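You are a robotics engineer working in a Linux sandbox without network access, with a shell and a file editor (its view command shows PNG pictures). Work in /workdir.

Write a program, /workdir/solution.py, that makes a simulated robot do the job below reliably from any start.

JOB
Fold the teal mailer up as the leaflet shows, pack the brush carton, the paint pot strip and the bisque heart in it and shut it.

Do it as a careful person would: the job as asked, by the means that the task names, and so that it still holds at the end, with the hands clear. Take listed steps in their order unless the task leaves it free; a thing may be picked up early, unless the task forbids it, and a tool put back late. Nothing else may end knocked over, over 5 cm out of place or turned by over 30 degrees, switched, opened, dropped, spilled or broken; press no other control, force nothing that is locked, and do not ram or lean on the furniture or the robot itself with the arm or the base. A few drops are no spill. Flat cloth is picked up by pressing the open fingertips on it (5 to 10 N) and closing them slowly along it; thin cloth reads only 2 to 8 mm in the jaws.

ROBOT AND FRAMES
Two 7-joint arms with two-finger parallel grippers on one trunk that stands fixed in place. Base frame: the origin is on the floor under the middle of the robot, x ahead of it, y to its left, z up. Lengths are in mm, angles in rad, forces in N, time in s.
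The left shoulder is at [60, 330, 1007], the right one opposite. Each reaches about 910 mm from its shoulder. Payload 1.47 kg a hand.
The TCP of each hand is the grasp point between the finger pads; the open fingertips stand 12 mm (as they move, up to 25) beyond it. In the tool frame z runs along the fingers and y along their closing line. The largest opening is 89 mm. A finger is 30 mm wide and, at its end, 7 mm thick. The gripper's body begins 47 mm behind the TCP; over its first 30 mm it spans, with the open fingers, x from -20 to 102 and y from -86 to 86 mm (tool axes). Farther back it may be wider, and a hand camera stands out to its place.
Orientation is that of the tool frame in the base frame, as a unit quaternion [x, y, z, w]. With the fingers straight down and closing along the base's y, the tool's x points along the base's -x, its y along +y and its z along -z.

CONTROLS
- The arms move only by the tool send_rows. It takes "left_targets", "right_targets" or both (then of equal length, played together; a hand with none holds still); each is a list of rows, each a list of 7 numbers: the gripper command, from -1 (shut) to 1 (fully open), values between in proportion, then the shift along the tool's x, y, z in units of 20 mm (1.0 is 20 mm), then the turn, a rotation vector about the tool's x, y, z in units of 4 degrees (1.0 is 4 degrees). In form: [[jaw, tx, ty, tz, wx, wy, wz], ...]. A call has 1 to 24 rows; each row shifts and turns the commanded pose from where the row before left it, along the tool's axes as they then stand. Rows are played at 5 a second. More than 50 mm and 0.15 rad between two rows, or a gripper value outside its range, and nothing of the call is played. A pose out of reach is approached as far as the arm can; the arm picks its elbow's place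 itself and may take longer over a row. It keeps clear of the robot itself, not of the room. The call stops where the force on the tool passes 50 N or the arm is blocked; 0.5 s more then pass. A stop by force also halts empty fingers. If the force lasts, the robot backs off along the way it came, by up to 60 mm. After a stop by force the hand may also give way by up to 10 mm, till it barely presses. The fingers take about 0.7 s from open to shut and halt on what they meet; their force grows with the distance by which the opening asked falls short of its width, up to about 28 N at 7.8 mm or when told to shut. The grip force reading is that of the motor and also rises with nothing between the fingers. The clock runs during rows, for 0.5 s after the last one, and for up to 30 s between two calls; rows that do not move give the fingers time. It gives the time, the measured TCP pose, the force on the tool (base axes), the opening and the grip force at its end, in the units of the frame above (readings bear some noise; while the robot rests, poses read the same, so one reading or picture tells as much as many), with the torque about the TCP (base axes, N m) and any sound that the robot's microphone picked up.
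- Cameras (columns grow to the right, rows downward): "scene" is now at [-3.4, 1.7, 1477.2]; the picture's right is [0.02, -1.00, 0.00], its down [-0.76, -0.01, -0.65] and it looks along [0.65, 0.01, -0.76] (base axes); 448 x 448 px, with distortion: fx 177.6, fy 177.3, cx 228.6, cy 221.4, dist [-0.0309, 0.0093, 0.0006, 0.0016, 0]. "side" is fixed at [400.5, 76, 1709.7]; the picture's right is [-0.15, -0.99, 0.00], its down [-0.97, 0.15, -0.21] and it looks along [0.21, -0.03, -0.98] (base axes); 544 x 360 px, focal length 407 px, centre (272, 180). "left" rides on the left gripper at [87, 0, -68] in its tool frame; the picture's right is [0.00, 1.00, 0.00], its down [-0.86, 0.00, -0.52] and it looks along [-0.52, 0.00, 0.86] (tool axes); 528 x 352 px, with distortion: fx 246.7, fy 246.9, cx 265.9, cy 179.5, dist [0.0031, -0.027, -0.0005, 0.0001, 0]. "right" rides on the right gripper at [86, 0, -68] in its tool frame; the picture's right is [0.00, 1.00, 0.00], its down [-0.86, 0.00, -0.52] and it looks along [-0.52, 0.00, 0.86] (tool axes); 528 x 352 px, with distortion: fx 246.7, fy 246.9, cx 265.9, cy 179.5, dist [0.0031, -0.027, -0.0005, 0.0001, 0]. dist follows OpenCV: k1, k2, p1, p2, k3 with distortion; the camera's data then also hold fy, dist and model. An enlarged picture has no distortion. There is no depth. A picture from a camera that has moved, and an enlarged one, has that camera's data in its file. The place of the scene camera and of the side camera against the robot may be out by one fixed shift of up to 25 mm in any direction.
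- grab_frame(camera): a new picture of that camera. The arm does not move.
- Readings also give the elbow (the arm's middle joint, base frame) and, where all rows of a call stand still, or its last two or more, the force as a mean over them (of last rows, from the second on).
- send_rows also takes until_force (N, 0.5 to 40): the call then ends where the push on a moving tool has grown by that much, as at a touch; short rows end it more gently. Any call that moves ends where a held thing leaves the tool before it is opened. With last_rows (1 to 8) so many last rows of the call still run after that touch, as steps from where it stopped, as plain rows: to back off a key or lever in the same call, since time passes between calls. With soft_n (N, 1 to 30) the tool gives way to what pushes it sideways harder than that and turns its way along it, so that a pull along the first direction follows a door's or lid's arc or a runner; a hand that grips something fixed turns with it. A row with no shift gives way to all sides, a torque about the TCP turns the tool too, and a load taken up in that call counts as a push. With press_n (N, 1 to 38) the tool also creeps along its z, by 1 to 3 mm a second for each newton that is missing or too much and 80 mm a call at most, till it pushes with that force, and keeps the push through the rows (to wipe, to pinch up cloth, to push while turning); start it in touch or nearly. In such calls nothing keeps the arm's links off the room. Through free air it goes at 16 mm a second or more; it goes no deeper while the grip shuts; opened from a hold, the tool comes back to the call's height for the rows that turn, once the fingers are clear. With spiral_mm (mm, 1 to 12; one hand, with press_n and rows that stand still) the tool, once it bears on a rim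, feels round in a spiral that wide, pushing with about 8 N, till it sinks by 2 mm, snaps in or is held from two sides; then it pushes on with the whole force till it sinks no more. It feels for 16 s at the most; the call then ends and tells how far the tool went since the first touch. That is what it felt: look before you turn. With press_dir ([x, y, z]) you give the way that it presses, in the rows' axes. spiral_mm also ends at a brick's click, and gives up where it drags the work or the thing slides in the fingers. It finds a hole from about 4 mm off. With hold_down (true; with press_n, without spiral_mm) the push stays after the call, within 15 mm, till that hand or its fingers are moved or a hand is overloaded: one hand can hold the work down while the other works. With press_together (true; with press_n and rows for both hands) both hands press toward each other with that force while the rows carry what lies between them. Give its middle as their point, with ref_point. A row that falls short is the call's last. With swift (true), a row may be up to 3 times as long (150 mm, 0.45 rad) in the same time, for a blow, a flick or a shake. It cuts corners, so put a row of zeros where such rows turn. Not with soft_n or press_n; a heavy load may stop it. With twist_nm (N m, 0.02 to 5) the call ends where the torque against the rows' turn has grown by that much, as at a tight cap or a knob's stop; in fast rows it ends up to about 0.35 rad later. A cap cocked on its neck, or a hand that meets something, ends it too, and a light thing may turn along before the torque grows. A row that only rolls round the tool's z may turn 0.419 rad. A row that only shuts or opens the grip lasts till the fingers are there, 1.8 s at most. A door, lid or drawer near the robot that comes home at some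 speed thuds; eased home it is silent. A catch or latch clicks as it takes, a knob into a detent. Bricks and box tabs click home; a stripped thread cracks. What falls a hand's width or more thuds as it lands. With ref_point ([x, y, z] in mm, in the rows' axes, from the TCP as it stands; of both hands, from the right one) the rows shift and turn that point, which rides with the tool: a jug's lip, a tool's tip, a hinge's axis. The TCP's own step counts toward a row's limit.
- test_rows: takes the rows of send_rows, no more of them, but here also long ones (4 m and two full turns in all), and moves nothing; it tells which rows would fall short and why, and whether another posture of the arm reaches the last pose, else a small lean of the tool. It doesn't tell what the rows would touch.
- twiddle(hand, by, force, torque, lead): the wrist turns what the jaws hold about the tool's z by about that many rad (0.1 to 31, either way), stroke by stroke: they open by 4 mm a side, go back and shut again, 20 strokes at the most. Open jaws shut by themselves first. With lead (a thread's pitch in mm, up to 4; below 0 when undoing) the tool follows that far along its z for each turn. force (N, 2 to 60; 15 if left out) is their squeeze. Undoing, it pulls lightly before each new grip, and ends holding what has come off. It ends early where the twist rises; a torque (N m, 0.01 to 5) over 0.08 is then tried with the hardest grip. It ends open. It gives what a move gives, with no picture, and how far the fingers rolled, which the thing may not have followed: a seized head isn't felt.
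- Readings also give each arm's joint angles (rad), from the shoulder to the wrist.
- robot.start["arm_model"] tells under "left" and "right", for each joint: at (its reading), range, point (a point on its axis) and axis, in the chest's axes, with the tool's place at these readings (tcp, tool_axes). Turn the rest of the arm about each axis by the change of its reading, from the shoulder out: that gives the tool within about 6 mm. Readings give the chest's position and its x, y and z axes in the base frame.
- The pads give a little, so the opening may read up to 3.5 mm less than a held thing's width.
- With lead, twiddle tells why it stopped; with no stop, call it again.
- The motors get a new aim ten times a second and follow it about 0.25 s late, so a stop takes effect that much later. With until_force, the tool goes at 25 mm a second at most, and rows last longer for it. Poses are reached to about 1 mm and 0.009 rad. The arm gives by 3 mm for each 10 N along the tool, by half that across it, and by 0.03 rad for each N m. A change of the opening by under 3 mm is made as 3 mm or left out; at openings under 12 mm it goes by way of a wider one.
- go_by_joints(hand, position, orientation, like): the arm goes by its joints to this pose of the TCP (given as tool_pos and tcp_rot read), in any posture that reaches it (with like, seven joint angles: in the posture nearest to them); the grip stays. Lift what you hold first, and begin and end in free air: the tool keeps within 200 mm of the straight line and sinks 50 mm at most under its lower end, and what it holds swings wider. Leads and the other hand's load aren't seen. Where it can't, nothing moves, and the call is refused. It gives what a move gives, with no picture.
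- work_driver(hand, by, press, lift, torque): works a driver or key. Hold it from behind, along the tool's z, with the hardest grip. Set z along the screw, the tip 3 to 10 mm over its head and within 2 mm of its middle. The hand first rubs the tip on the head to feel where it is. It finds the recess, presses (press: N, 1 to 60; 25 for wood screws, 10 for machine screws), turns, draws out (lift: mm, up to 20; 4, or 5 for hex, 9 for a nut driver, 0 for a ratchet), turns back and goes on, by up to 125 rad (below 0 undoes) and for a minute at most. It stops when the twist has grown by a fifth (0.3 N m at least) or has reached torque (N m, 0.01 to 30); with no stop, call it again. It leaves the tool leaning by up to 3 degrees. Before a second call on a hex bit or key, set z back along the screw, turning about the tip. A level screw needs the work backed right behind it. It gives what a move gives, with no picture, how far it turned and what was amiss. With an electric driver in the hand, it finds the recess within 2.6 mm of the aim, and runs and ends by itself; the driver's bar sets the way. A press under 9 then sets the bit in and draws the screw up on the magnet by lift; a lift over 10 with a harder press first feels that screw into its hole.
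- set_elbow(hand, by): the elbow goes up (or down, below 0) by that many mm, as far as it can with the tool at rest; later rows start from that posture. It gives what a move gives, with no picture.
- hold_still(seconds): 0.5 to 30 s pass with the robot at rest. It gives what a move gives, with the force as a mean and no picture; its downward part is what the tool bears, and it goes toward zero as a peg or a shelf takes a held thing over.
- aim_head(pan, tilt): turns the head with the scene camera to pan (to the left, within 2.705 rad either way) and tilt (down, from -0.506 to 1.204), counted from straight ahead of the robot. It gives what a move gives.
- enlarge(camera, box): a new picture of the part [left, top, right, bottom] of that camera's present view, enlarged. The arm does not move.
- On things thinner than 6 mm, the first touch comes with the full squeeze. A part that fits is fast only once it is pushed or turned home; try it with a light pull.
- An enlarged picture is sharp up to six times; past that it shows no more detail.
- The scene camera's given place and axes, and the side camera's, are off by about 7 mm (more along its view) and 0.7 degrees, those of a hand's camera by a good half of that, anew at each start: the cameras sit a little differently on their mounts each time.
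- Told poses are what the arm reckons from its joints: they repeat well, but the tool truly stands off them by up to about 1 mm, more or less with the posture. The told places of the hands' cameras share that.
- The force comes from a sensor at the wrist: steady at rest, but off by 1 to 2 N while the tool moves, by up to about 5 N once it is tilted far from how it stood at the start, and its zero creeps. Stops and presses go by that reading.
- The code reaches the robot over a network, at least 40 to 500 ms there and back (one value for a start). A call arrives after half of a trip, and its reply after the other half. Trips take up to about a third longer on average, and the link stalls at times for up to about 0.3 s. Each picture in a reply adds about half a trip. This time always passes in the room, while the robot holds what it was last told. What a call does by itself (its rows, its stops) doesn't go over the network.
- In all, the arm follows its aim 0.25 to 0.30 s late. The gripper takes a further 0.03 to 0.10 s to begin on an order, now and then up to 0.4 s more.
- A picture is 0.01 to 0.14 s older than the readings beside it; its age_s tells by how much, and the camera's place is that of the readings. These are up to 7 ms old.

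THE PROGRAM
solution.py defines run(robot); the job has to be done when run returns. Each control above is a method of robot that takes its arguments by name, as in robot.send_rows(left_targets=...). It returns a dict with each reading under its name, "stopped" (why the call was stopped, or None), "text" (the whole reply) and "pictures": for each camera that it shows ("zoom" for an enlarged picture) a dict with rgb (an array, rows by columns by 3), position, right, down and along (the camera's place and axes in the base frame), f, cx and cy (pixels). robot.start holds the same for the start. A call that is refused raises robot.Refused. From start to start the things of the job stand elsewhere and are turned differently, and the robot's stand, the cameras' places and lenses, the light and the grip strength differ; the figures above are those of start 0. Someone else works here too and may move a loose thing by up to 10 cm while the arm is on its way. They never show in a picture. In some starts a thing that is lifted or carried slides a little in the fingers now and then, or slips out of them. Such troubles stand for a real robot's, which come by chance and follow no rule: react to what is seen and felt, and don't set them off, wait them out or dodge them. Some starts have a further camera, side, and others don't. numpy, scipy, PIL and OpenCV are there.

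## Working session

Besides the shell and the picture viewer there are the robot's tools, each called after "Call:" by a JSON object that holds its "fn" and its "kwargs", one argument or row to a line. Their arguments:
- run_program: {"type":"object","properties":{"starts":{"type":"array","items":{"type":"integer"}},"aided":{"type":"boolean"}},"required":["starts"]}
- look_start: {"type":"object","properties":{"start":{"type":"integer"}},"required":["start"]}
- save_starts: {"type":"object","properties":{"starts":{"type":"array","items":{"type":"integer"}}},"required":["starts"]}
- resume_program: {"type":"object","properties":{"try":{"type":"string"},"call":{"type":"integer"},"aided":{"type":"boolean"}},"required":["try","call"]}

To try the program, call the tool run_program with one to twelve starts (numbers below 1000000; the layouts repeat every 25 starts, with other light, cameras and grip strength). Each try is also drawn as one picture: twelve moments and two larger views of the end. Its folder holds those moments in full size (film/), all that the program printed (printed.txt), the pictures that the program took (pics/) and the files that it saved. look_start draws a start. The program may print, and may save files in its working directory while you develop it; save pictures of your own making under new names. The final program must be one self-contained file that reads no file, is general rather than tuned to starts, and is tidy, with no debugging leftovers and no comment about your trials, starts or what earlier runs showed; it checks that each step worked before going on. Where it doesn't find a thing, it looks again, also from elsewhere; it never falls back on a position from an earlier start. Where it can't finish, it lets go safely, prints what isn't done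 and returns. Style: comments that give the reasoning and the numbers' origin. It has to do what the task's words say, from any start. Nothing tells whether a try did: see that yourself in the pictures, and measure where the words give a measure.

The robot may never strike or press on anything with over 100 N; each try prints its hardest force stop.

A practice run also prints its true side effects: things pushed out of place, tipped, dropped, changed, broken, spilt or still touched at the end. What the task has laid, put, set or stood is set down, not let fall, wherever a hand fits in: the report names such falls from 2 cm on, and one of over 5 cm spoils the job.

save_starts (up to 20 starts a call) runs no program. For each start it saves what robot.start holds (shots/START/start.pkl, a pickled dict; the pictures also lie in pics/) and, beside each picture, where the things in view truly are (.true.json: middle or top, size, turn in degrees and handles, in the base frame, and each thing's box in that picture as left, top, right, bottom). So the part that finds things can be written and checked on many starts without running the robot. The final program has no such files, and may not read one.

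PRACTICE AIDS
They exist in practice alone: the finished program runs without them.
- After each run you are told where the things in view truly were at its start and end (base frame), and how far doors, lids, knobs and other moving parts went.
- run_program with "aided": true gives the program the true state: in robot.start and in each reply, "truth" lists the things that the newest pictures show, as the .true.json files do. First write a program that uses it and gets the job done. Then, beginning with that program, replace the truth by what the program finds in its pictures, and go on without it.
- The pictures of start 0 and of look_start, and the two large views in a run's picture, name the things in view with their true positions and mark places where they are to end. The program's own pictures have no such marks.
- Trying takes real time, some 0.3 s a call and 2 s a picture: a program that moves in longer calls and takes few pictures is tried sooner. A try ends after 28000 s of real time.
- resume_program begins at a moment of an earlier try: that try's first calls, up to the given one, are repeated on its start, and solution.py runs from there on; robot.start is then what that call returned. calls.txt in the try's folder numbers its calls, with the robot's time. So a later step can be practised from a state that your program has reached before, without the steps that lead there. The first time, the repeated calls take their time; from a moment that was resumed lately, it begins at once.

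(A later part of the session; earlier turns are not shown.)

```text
truly, at the start (base frame, mm): teal mailer middle [628.0, 79.0, 752.0], turned -111.0 degrees; brush carton middle [520.0, -159.0, 758.0], turned -104.0 degrees; teal mailer inside top [632.0, 78.0, 753.0], turned -111.0 degrees; paint pot strip middle [764.0, 312.0, 758.0], turned 158.0 degrees; bisque heart middle [699.0, -155.0, 758.0], turned 151.0 degrees; teal mailer right inner wall middle [566.0, -84.0, 752.0], turned to -0.0 degrees (shut 90.0, open 0.0); teal mailer right wall top middle [577.0, -55.0, 752.0], turned to -0.0 degrees (shut 90.0, open 0.0); drying fan plug middle [565.0, -372.0, 865.0], turned 0.0 degrees; teal mailer right front ear middle [525.0, 12.0, 751.0], turned to 0.0 degrees (shut 90.0, open 0.0); teal mailer right outer wall middle [589.0, -26.0, 752.0], turned to 0.0 degrees (shut 90.0, open 0.0); teal mailer right back ear middle [661.0, -40.0, 752.0], turned to 0.0 degrees (shut 90.0, open 0.0); teal mailer front wall middle [560.0, 105.0, 751.0], turned to 0.0 degrees (shut 90.0, open 0.0); teal mailer left front ear middle [596.0, 198.0, 751.0], turned to -0.0 degrees (shut 90.0, open 0.0); teal mailer right lid wing middle [732.0, -59.0, 752.0], turned to 0.0 degrees (shut 90.0, open 0.0); teal mailer back wall middle [698.0, 53.0, 752.0], turned to -0.0 degrees (shut 90.0, open 0.0); teal mailer left outer wall middle [668.0, 184.0, 752.0], turned to 0.0 degrees (shut 90.0, open 0.0)
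truly, at the end (base frame, mm): teal mailer middle [598.0, 169.0, 751.0], turned -90.0 degrees; brush carton middle [585.0, 169.0, 761.0], turned 89.0 degrees; teal mailer inside top [602.0, 169.0, 753.0], turned -90.0 degrees; paint pot strip middle [620.0, 170.0, 761.0], turned 91.0 degrees; bisque heart middle [602.0, 170.0, 777.0], turned -180.0 degrees; teal mailer left wall top middle [598.0, 249.0, 809.0], turned to 89.5 degrees (shut 90.0, open 0.0); teal mailer right wall top middle [598.0, 89.0, 808.0], turned to 92.0 degrees (shut 90.0, open 0.0); teal mailer left outer wall middle [598.0, 253.0, 780.0], turned to 89.5 degrees (shut 90.0, open 0.0); teal mailer left front ear middle [571.0, 249.0, 779.0], turned to 89.4 degrees (shut 90.0, open 0.0); teal mailer right outer wall middle [598.0, 86.0, 780.0], turned to 89.5 degrees (shut 90.0, open 0.0); teal mailer left inner wall middle [598.0, 246.0, 781.0], turned to 89.7 degrees (shut 90.0, open 0.0); teal mailer right front ear middle [572.0, 89.0, 779.0], turned to 89.4 degrees (shut 90.0, open 0.0); teal mailer left lid wing middle [599.0, 240.0, 786.0], turned to 93.9 degrees (shut 90.0, open 0.0); teal mailer left back ear middle [623.0, 249.0, 778.0], turned to 89.4 degrees (shut 90.0, open 0.0); teal mailer right inner wall middle [598.0, 93.0, 781.0], turned to 87.3 degrees (shut 90.0, open 0.0); teal mailer right lid wing middle [600.0, 97.0, 786.0], turned to 89.1 degrees (shut 90.0, open 0.0)
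truly, parts that move: teal mailer right inner wall turns from 90 (shut) to 0 (open) degrees: -0 at the start, -0 to 109 on the way, 87.3 at the end; teal mailer right wall top turns from 90 (shut) to 0 (open) degrees: -0 at the start, -0 to 92 on the way, 92 at the end; teal mailer right front ear turns from 90 (shut) to 0 (open) degrees: 0 at the start, -4.8 to 167.5 on the way, 89.4 at the end; teal mailer right outer wall turns from 90 (shut) to 0 (open) degrees: 0 at the start, 0 to 90.6 on the way, 89.5 at the end; teal mailer right back ear turns from 90 (shut) to 0 (open) degrees: 0 at the start, -25.6 to 172 on the way, 89.4 at the end; teal mailer front wall turns from 90 (shut) to 0 (open) degrees: 0 at the start, -1.8 to 136.9 on the way, 89.3 at the end; teal mailer left front ear turns from 90 (shut) to 0 (open) degrees: -0 at the start, -4.8 to 167.6 on the way, 89.4 at the end; teal mailer right lid wing turns from 90 (shut) to 0 (open) degrees: 0 at the start, 0 to 172 on the way, 89.1 at the end
The mailer is folded, packed and shut.

start 69: the program ran to its end; ended at 952 s after 564 calls; force stops 0; side effects: none; picture: runs/058_start69/film.png
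truly, at the start (base frame, mm): teal mailer middle [589.0, -40.0, 751.0], turned -91.0 degrees; brush carton middle [675.0, -283.0, 758.0], turned -85.0 degrees; teal mailer inside top [593.0, -40.0, 753.0], turned -91.0 degrees; paint pot strip middle [577.0, 242.0, 758.0], turned 51.0 degrees; bisque heart middle [831.0, -280.0, 758.0], turned 168.0 degrees; teal mailer left front ear middle [518.0, 61.0, 751.0], turned to -0.0 degrees (shut 90.0, open 0.0); teal mailer left inner wall middle [592.0, 135.0, 751.0], turned to -0.0 degrees (shut 90.0, open 0.0); teal mailer left wall top middle [591.0, 104.0, 751.0], turned to -0.0 degrees (shut 90.0, open 0.0); teal mailer left outer wall middle [591.0, 72.0, 751.0], turned to -0.0 degrees (shut 90.0, open 0.0); teal mailer front wall middle [515.0, -39.0, 751.0], turned to 0.0 degrees (shut 90.0, open 0.0); teal mailer left back ear middle [663.0, 58.0, 751.0], turned to 0.0 degrees (shut 90.0, open 0.0); teal mailer right front ear middle [515.0, -138.0, 751.0], turned to -0.0 degrees (shut 90.0, open 0.0); teal mailer back wall middle [663.0, -41.0, 751.0], turned to -0.0 degrees (shut 90.0, open 0.0); drying fan plug middle [565.0, -472.0, 865.0], turned 0.0 degrees; teal mailer left lid wing middle [736.0, 50.0, 751.0], turned to 0.0 degrees (shut 90.0, open 0.0); teal mailer right outer wall middle [587.0, -152.0, 751.0], turned to -0.0 degrees (shut 90.0, open 0.0)
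truly, at the end (base frame, mm): teal mailer middle [600.0, 92.0, 751.0], turned -92.0 degrees; brush carton middle [588.0, 92.0, 761.0], turned 88.0 degrees; teal mailer inside top [604.0, 92.0, 753.0], turned -92.0 degrees; paint pot strip middle [622.0, 91.0, 761.0], turned -92.0 degrees; bisque heart middle [606.0, 93.0, 777.0], turned 178.0 degrees; teal mailer right wall top middle [597.0, 12.0, 808.0], turned to 91.8 degrees (shut 90.0, open 0.0); teal mailer left wall top middle [602.0, 173.0, 809.0], turned to 89.3 degrees (shut 90.0, open 0.0); teal mailer right outer wall middle [597.0, 9.0, 780.0], turned to 89.5 degrees (shut 90.0, open 0.0); teal mailer left outer wall middle [602.0, 176.0, 780.0], turned to 89.5 degrees (shut 90.0, open 0.0); teal mailer left front ear middle [576.0, 173.0, 779.0], turned to 89.3 degrees (shut 90.0, open 0.0); teal mailer right front ear middle [571.0, 13.0, 779.0], turned to 89.3 degrees (shut 90.0, open 0.0); teal mailer right inner wall middle [597.0, 16.0, 781.0], turned to 87.4 degrees (shut 90.0, open 0.0); teal mailer right lid wing middle [599.0, 20.0, 786.0], turned to 89.1 degrees (shut 90.0, open 0.0); teal mailer left inner wall middle [602.0, 169.0, 781.0], turned to 90.0 degrees (shut 90.0, open 0.0); teal mailer left lid wing middle [604.0, 163.0, 786.0], turned to 93.1 degrees (shut 90.0, open 0.0); teal mailer right back ear middle [622.0, 12.0, 778.0], turned to 89.4 degrees (shut 90.0, open 0.0)
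truly, parts that move: teal mailer left front ear turns from 90 (shut) to 0 (open) degrees: -0 at the start, -4.9 to 164 on the way, 89.3 at the end; teal mailer left inner wall turns from 90 (shut) to 0 (open) degrees: -0 at the start, -0 to 109.1 on the way, 90 at the end; teal mailer left wall top turns from 90 (shut) to 0 (open) degrees: -0 at the start, -0 to 98.8 on the way, 89.3 at the end; teal mailer left outer wall turns from 90 (shut) to 0 (open) degrees: -0 at the start, -0.1 to 90.5 on the way, 89.5 at the end; teal mailer front wall turns from 90 (shut) to 0 (open) degrees: 0 at the start, -2.2 to 137.1 on the way, 89.2 at the end; teal mailer left back ear turns from 90 (shut) to 0 (open) degrees: 0 at the start, -20.2 to 172 on the way, 89.4 at the end; teal mailer right front ear turns from 90 (shut) to 0 (open) degrees: -0 at the start, -4.9 to 167.4 on the way, 89.3 at the end; teal mailer back wall turns from 90 (shut) to 0 (open) degrees: -0 at the start, -0.2 to 143.6 on the way, 91.3 at the end
The mailer is folded, packed and shut.

start 56: the program ran to its end; ended at 589 s after 333 calls; force stops 0; side effects: none; picture: runs/058_start56/film.png
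truly, at the start (base frame, mm): teal mailer middle [576.0, 113.0, 751.0], turned -125.0 degrees; brush carton middle [756.0, -226.0, 758.0], turned 111.0 degrees; teal mailer inside top [579.0, 111.0, 753.0], turned -125.0 degrees; paint pot strip middle [533.0, 317.0, 758.0], turned 97.0 degrees; bisque heart middle [651.0, -131.0, 758.0], turned -107.0 degrees; teal mailer right inner wall middle [475.0, -29.0, 751.0], turned to -0.0 degrees (shut 90.0, open 0.0); teal mailer right wall top middle [493.0, -4.0, 751.0], turned to -0.0 degrees (shut 90.0, open 0.0); teal mailer right outer wall middle [511.0, 22.0, 751.0], turned to -0.0 degrees (shut 90.0, open 0.0); teal mailer right back ear middle [577.0, -10.0, 751.0], turned to 0.0 degrees (shut 90.0, open 0.0); teal mailer front wall middle [516.0, 156.0, 751.0], turned to 0.0 degrees (shut 90.0, open 0.0); teal mailer right lid wing middle [642.0, -47.0, 751.0], turned to 0.0 degrees (shut 90.0, open 0.0); teal mailer right front ear middle [459.0, 74.0, 751.0], turned to -0.0 degrees (shut 90.0, open 0.0); teal mailer left front ear middle [574.0, 236.0, 751.0], turned to -0.0 degrees (shut 90.0, open 0.0); teal mailer back wall middle [636.0, 70.0, 751.0], turned to -0.0 degrees (shut 90.0, open 0.0); teal mailer lid middle [695.0, 28.0, 751.0], turned to -0.0 degrees (shut 90.0, open 0.0); teal mailer left outer wall middle [641.0, 204.0, 751.0], turned to -0.0 degrees (shut 90.0, open 0.0)
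truly, at the end (base frame, mm): teal mailer middle [574.0, 214.0, 751.0], turned -125.0 degrees; brush carton middle [756.0, -226.0, 758.0], turned 111.0 degrees; teal mailer inside top [577.0, 212.0, 753.0], turned -125.0 degrees; paint pot strip middle [795.0, 312.0, 758.0], turned -90.0 degrees; bisque heart middle [651.0, -131.0, 758.0], turned -107.0 degrees; teal mailer right lid wing middle [575.0, 100.0, 850.0], turned to 0.1 degrees (shut 90.0, open 0.0); teal mailer tuck flap middle [644.0, 165.0, 916.0], turned to -1.0 degrees (shut 90.0, open 0.0); teal mailer lid middle [629.0, 175.0, 850.0], turned to -4.3 degrees (shut 90.0, open 0.0); teal mailer right back ear middle [550.0, 117.0, 781.0], turned to 45.0 degrees (shut 90.0, open 0.0); teal mailer left front ear middle [593.0, 296.0, 781.0], turned to 96.0 degrees (shut 90.0, open 0.0); teal mailer left lid wing middle [682.0, 251.0, 850.0], turned to 1.1 degrees (shut 90.0, open 0.0); teal mailer right inner wall middle [472.0, 72.0, 752.0], turned to 0.0 degrees (shut 90.0, open 0.0); teal mailer right wall top middle [490.0, 97.0, 752.0], turned to 0.0 degrees (shut 90.0, open 0.0); teal mailer right front ear middle [503.0, 168.0, 781.0], turned to 92.5 degrees (shut 90.0, open 0.0); teal mailer right outer wall middle [509.0, 123.0, 752.0], turned to 0.0 degrees (shut 90.0, open 0.0); teal mailer left inner wall middle [675.0, 357.0, 752.0], turned to 0.0 degrees (shut 90.0, open 0.0)
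truly, parts that move: teal mailer right inner wall turns from 90 (shut) to 0 (open) degrees: -0 at the start, -0 to -0 on the way, 0 at the end; teal mailer right wall top turns from 90 (shut) to 0 (open) degrees: -0 at the start, -0 to 0.1 on the way, 0 at the end; teal mailer right outer wall turns from 90 (shut) to 0 (open) degrees: -0 at the start, -0 to 0.5 on the way, 0 at the end; teal mailer right back ear turns from 90 (shut) to 0 (open) degrees: 0 at the start, -26.4 to 81 on the way, 45 at the end; teal mailer front wall turns from 90 (shut) to 0 (open) degrees: 0 at the start, -2 to 136.7 on the way, 80 at the end; teal mailer right lid wing turns from 90 (shut) to 0 (open) degrees: 0 at the start, 0 to 0.1 on the way, 0.1 at the end; teal mailer right front ear turns from 90 (shut) to 0 (open) degrees: -0 at the start, -4.1 to 165 on the way, 92.5 at the end; teal mailer left front ear turns from 90 (shut) to 0 (open) degrees: -0 at the start, -4.1 to 170.8 on the way, 96 at the end
  starting over, as stopped in row 5 (right hand): the arm was blocked (forearm on something outside); the commanded pose is now the measured one
  starting over, as stopped in row 7 (right hand): the arm was blocked (forearm on something outside); the commanded pose is now the measured one
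  starting over, as stopped in row 7 (right hand): the arm was blocked (forearm on something outside); the commanded pose is now the measured one
  starting over, as stopped in row 8 (right hand): the arm was blocked (forearm on something outside); the commanded pose is now the measured one
Not done: fold the right back ear in; roll the right wall over; roll the left wall over; pack the brush carton; pack the paint pot strip; pack the bisque heart;

start 60: the program ran to its end; ended at 1010 s after 578 calls; force stops 0; side effects: none; picture: runs/058_start60/film.png
truly, at the start (base frame, mm): teal mailer middle [576.0, -82.0, 751.0], turned -56.0 degrees; brush carton middle [636.0, -357.0, 758.0], turned 86.0 degrees; teal mailer inside top [579.0, -80.0, 753.0], turned -56.0 degrees; paint pot strip middle [564.0, 132.0, 758.0], turned -167.0 degrees; bisque heart middle [761.0, -287.0, 758.0], turned 155.0 degrees; drying fan plug middle [515.0, -472.0, 865.0], turned 0.0 degrees; teal mailer right front ear middle [571.0, -205.0, 751.0], turned to -0.0 degrees (shut 90.0, open 0.0); teal mailer front wall middle [515.0, -123.0, 751.0], turned to 0.0 degrees (shut 90.0, open 0.0); teal mailer left inner wall middle [479.0, 63.0, 751.0], turned to -0.0 degrees (shut 90.0, open 0.0); teal mailer left wall top middle [496.0, 38.0, 751.0], turned to -0.0 degrees (shut 90.0, open 0.0); teal mailer right outer wall middle [639.0, -175.0, 751.0], turned to -0.0 degrees (shut 90.0, open 0.0); teal mailer left front ear middle [461.0, -40.0, 751.0], turned to -0.0 degrees (shut 90.0, open 0.0); teal mailer right wall top middle [656.0, -201.0, 751.0], turned to -0.0 degrees (shut 90.0, open 0.0); teal mailer left outer wall middle [514.0, 11.0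, 751.0], turned to -0.0 degrees (shut 90.0, open 0.0); teal mailer right inner wall middle [674.0, -227.0, 751.0], turned to -0.0 degrees (shut 90.0, open 0.0); teal mailer left back ear middle [581.0, 41.0, 751.0], turned to 0.0 degrees (shut 90.0, open 0.0)
truly, at the end (base frame, mm): teal mailer middle [575.0, 94.0, 751.0], turned -91.0 degrees; brush carton middle [563.0, 93.0, 761.0], turned -92.0 degrees; teal mailer inside top [579.0, 93.0, 753.0], turned -91.0 degrees; paint pot strip middle [598.0, 91.0, 761.0], turned 88.0 degrees; bisque heart middle [583.0, 94.0, 777.0], turned 178.0 degrees; teal mailer left wall top middle [576.0, 174.0, 809.0], turned to 90.1 degrees (shut 90.0, open 0.0); teal mailer right wall top middle [574.0, 13.0, 808.0], turned to 92.3 degrees (shut 90.0, open 0.0); teal mailer left outer wall middle [576.0, 177.0, 780.0], turned to 89.5 degrees (shut 90.0, open 0.0); teal mailer left front ear middle [550.0, 174.0, 779.0], turned to 89.4 degrees (shut 90.0, open 0.0); teal mailer right outer wall middle [574.0, 10.0, 780.0], turned to 89.5 degrees (shut 90.0, open 0.0); teal mailer left inner wall middle [576.0, 170.0, 781.0], turned to 89.1 degrees (shut 90.0, open 0.0); teal mailer right front ear middle [547.0, 14.0, 779.0], turned to 89.3 degrees (shut 90.0, open 0.0); teal mailer left lid wing middle [578.0, 164.0, 786.0], turned to 93.3 degrees (shut 90.0, open 0.0); teal mailer right inner wall middle [574.0, 17.0, 781.0], turned to 87.0 degrees (shut 90.0, open 0.0); teal mailer right lid wing middle [575.0, 21.0, 786.0], turned to 89.0 degrees (shut 90.0, open 0.0); teal mailer left back ear middle [602.0, 173.0, 778.0], turned to 89.4 degrees (shut 90.0, open 0.0)
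truly, parts that move: teal mailer right front ear turns from 90 (shut) to 0 (open) degrees: -0 at the start, -6 to 164.1 on the way, 89.3 at the end; teal mailer front wall turns from 90 (shut) to 0 (open) degrees: 0 at the start, -1.9 to 137.7 on the way, 89.2 at the end; teal mailer left inner wall turns from 90 (shut) to 0 (open) degrees: -0 at the start, -0 to 103.5 on the way, 89.1 at the end; teal mailer left wall top turns from 90 (shut) to 0 (open) degrees: -0 at the start, -0 to 99.2 on the way, 90.1 at the end; teal mailer right outer wall turns from 90 (shut) to 0 (open) degrees: -0 at the start, -0 to 90.6 on the way, 89.5 at the end; teal mailer left front ear turns from 90 (shut) to 0 (open) degrees: -0 at the start, -6 to 168.6 on the way, 89.4 at the end; teal mailer right wall top turns from 90 (shut) to 0 (open) degrees: -0 at the start, -0 to 92.3 on the way, 92.3 at the end; teal mailer left outer wall turns from 90 (shut) to 0 (open) degrees: -0 at the start, -0.4 to 90.6 on the way, 89.5 at the end
The mailer is folded, packed and shut.

start 57: the program ran to its end; ended at 1022 s after 596 calls; force stops 0; side effects: none; picture: runs/058_start57/film.png
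truly, at the start (base frame, mm): teal mailer middle [601.0, 23.0, 751.0], turned -60.0 degrees; brush carton middle [742.0, -223.0, 758.0], turned 166.0 degrees; teal mailer inside top [604.0, 25.0, 753.0], turned -60.0 degrees; paint pot strip middle [712.0, 310.0, 758.0], turned 18.0 degrees; bisque heart middle [789.0, -59.0, 758.0], turned 121.0 degrees; drying fan plug middle [565.0, -372.0, 865.0], turned 0.0 degrees; teal mailer left inner wall middle [513.0, 174.0, 751.0], turned to -0.0 degrees (shut 90.0, open 0.0); teal mailer left wall top middle [529.0, 147.0, 751.0], turned to -0.0 degrees (shut 90.0, open 0.0); teal mailer left front ear middle [488.0, 73.0, 751.0], turned to -0.0 degrees (shut 90.0, open 0.0); teal mailer left outer wall middle [545.0, 120.0, 751.0], turned to -0.0 degrees (shut 90.0, open 0.0); teal mailer right front ear middle [588.0, -99.0, 751.0], turned to -0.0 degrees (shut 90.0, open 0.0); teal mailer front wall middle [537.0, -14.0, 751.0], turned to 0.0 degrees (shut 90.0, open 0.0); teal mailer left back ear middle [614.0, 145.0, 751.0], turned to 0.0 degrees (shut 90.0, open 0.0); teal mailer right outer wall middle [657.0, -74.0, 751.0], turned to -0.0 degrees (shut 90.0, open 0.0); teal mailer right wall top middle [673.0, -102.0, 751.0], turned to -0.0 degrees (shut 90.0, open 0.0); teal mailer right inner wall middle [688.0, -128.0, 751.0], turned to -0.0 degrees (shut 90.0, open 0.0)
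truly, at the end (base frame, mm): teal mailer middle [593.0, 165.0, 751.0], turned -88.0 degrees; brush carton middle [578.0, 165.0, 761.0], turned -89.0 degrees; teal mailer inside top [597.0, 166.0, 753.0], turned -88.0 degrees; paint pot strip middle [617.0, 165.0, 761.0], turned -89.0 degrees; bisque heart middle [595.0, 172.0, 777.0], turned 139.0 degrees; teal mailer left wall top middle [590.0, 246.0, 808.0], turned to 91.2 degrees (shut 90.0, open 0.0); teal mailer right wall top middle [596.0, 85.0, 808.0], turned to 92.3 degrees (shut 90.0, open 0.0); teal mailer left outer wall middle [590.0, 249.0, 780.0], turned to 89.5 degrees (shut 90.0, open 0.0); teal mailer right outer wall middle [596.0, 82.0, 780.0], turned to 89.5 degrees (shut 90.0, open 0.0); teal mailer right front ear middle [569.0, 84.0, 779.0], turned to 89.3 degrees (shut 90.0, open 0.0); teal mailer left front ear middle [564.0, 245.0, 779.0], turned to 89.4 degrees (shut 90.0, open 0.0); teal mailer left inner wall middle [590.0, 242.0, 781.0], turned to 88.1 degrees (shut 90.0, open 0.0); teal mailer left back ear middle [615.0, 246.0, 778.0], turned to 89.4 degrees (shut 90.0, open 0.0); teal mailer left lid wing middle [592.0, 236.0, 786.0], turned to 94.9 degrees (shut 90.0, open 0.0); teal mailer right inner wall middle [595.0, 89.0, 781.0], turned to 87.0 degrees (shut 90.0, open 0.0); teal mailer right lid wing middle [597.0, 93.0, 786.0], turned to 89.1 degrees (shut 90.0, open 0.0)
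truly, parts that move: teal mailer left inner wall turns from 90 (shut) to 0 (open) degrees: -0 at the start, -0 to 109.4 on the way, 88.1 at the end; teal mailer left wall top turns from 90 (shut) to 0 (open) degrees: -0 at the start, -0 to 98.7 on the way, 91.2 at the end; teal mailer left front ear turns from 90 (shut) to 0 (open) degrees: -0 at the start, -3 to 168.4 on the way, 89.4 at the end; teal mailer left outer wall turns from 90 (shut) to 0 (open) degrees: -0 at the start, -2 to 90.6 on the way, 89.5 at the end; teal mailer right front ear turns from 90 (shut) to 0 (open) degrees: -0 at the start, -3 to 164.1 on the way, 89.3 at the end; teal mailer front wall turns from 90 (shut) to 0 (open) degrees: 0 at the start, -1.7 to 136 on the way, 89.2 at the end; teal mailer left back ear turns from 90 (shut) to 0 (open) degrees: 0 at the start, -27.9 to 172 on the way, 89.4 at the end; teal mailer right outer wall turns from 90 (shut) to 0 (open) degrees: -0 at the start, -0.1 to 90.6 on the way, 89.5 at the end
The mailer is folded, packed and shut.
```

View /workdir/runs/058_start54/film.png

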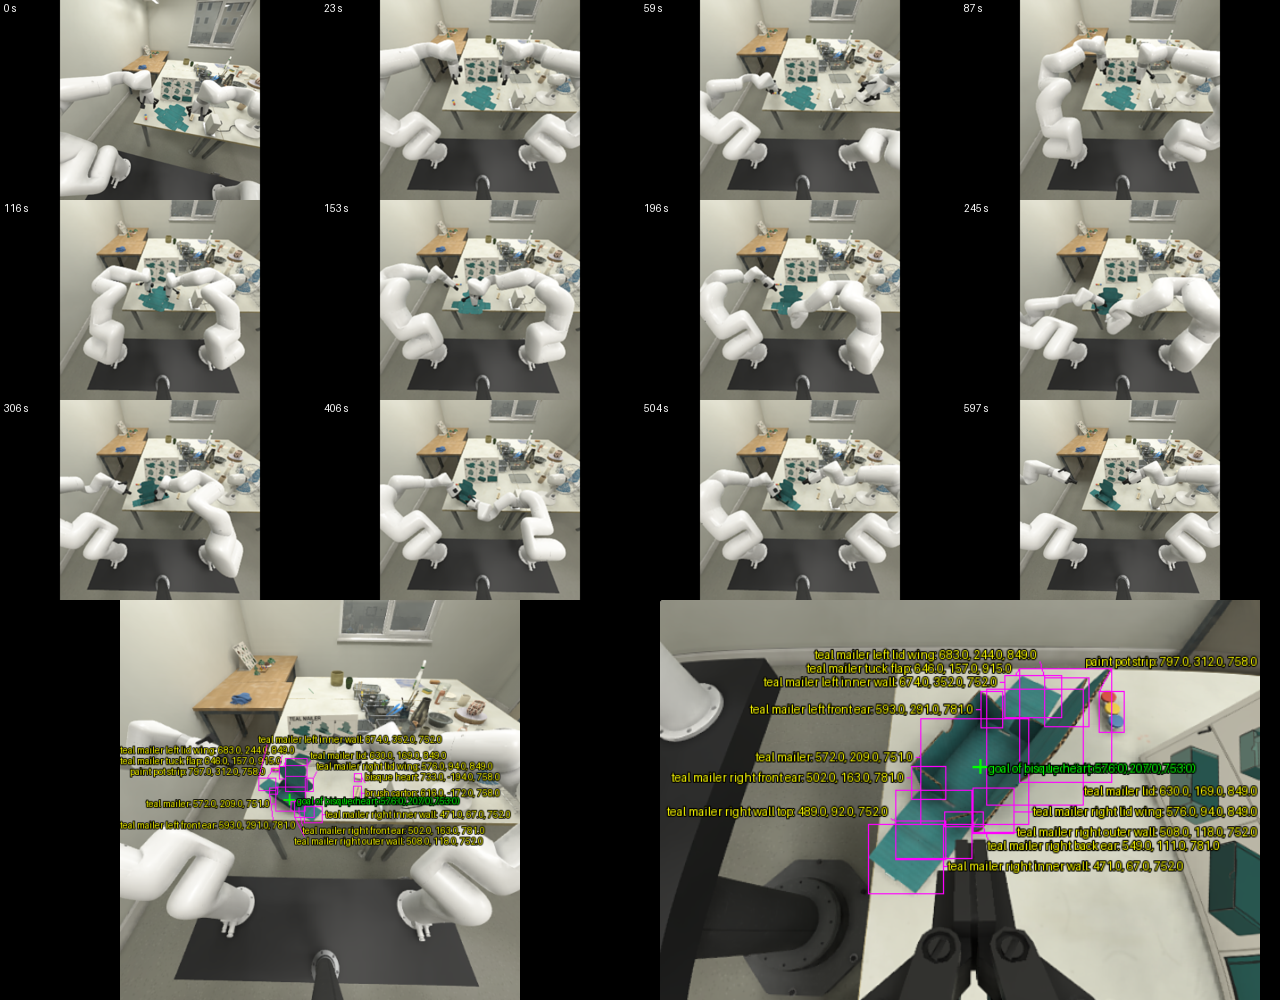

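```bash
cd /workdir; cat dev/wrist.py dev/armpos.py; diff keep/src_056/p5.py src/p5.py
```

```text
def wrist_gap(A,q,edge,z,d,r):
    tcp,tool,P,ax=A.forward(np.array(q)); a=ax[5]; u=unit(np.cross(a,[0.3,0.2,1])); v=np.cross(a,u); t=np.linspace(0,2*np.pi,48)
    ring=np.outer(np.cos(t),u)*r+np.outer(np.sin(t),v)*r
    pts=np.vstack([P[5]+s*a+ring for s in np.linspace(-d,40,8)])
    dx=edge-pts[:,0]; dz=pts[:,2]-z
    return np.where((dx>0)&(dz>0),np.hypot(dx,dz),np.maximum(dx,dz)).min()
import sys
exec(open('/workdir/dev/ld.py').read())
def f(name,i,side='right'):
    L,C=rec(name); A=Arm(C[0][2],side); r=C[i][2]
    q=np.array(r[f'{side}_joint angles']); tcp,tool,P,ax=A.forward(q)
    print(name,i,C[i][0][:4],'q',np.round(q,2),'sw',round(A.swivel(P)[0]),'el',np.round(P[3]),'wr',np.round(P[5]),'tcp',np.round(tcp),'F',np.round(r[f'{side}_force']),(r['stopped'] or '')[-70:-40])
    return A
if __name__=='__main__':
    for a in sys.argv[1:]:
        n,i=a.split(':'); A=f(n,int(i))
    print(np.round(A.low,2),np.round(A.high,2))
371c371
<         hand.steer(60 if hand is job.left else 30, LOW._replace(y=170, z=100))
---
>         hand.steer(58, LOW._replace(y=170, z=100))  # with the elbow less far out, the wrist would graze the table
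396,397c396,398
<     hand.go(Pose(0, 140, 24), Pose(80, 134, EAR_Z), Pose(85, 109))
<     hand.go(Pose(55, 109), Pose(32, 111), step=8)  # far out on the ear, or it wedges against the side wall
---
>     # Behind the ear the hand is turned by 10 degrees, which keeps the forearm 4 cm further from the post.
>     hand.go(Pose(0, 140, 24), swung(Pose(80, 134, EAR_Z, *FLAT, 0), (80, 134, 0), Z, 10), Pose(85, 109))
>     hand.go(Pose(55, 109), Pose(32, 111, EAR_Z, *FLAT), step=8)  # far out on the ear, or it wedges on the side wall
```

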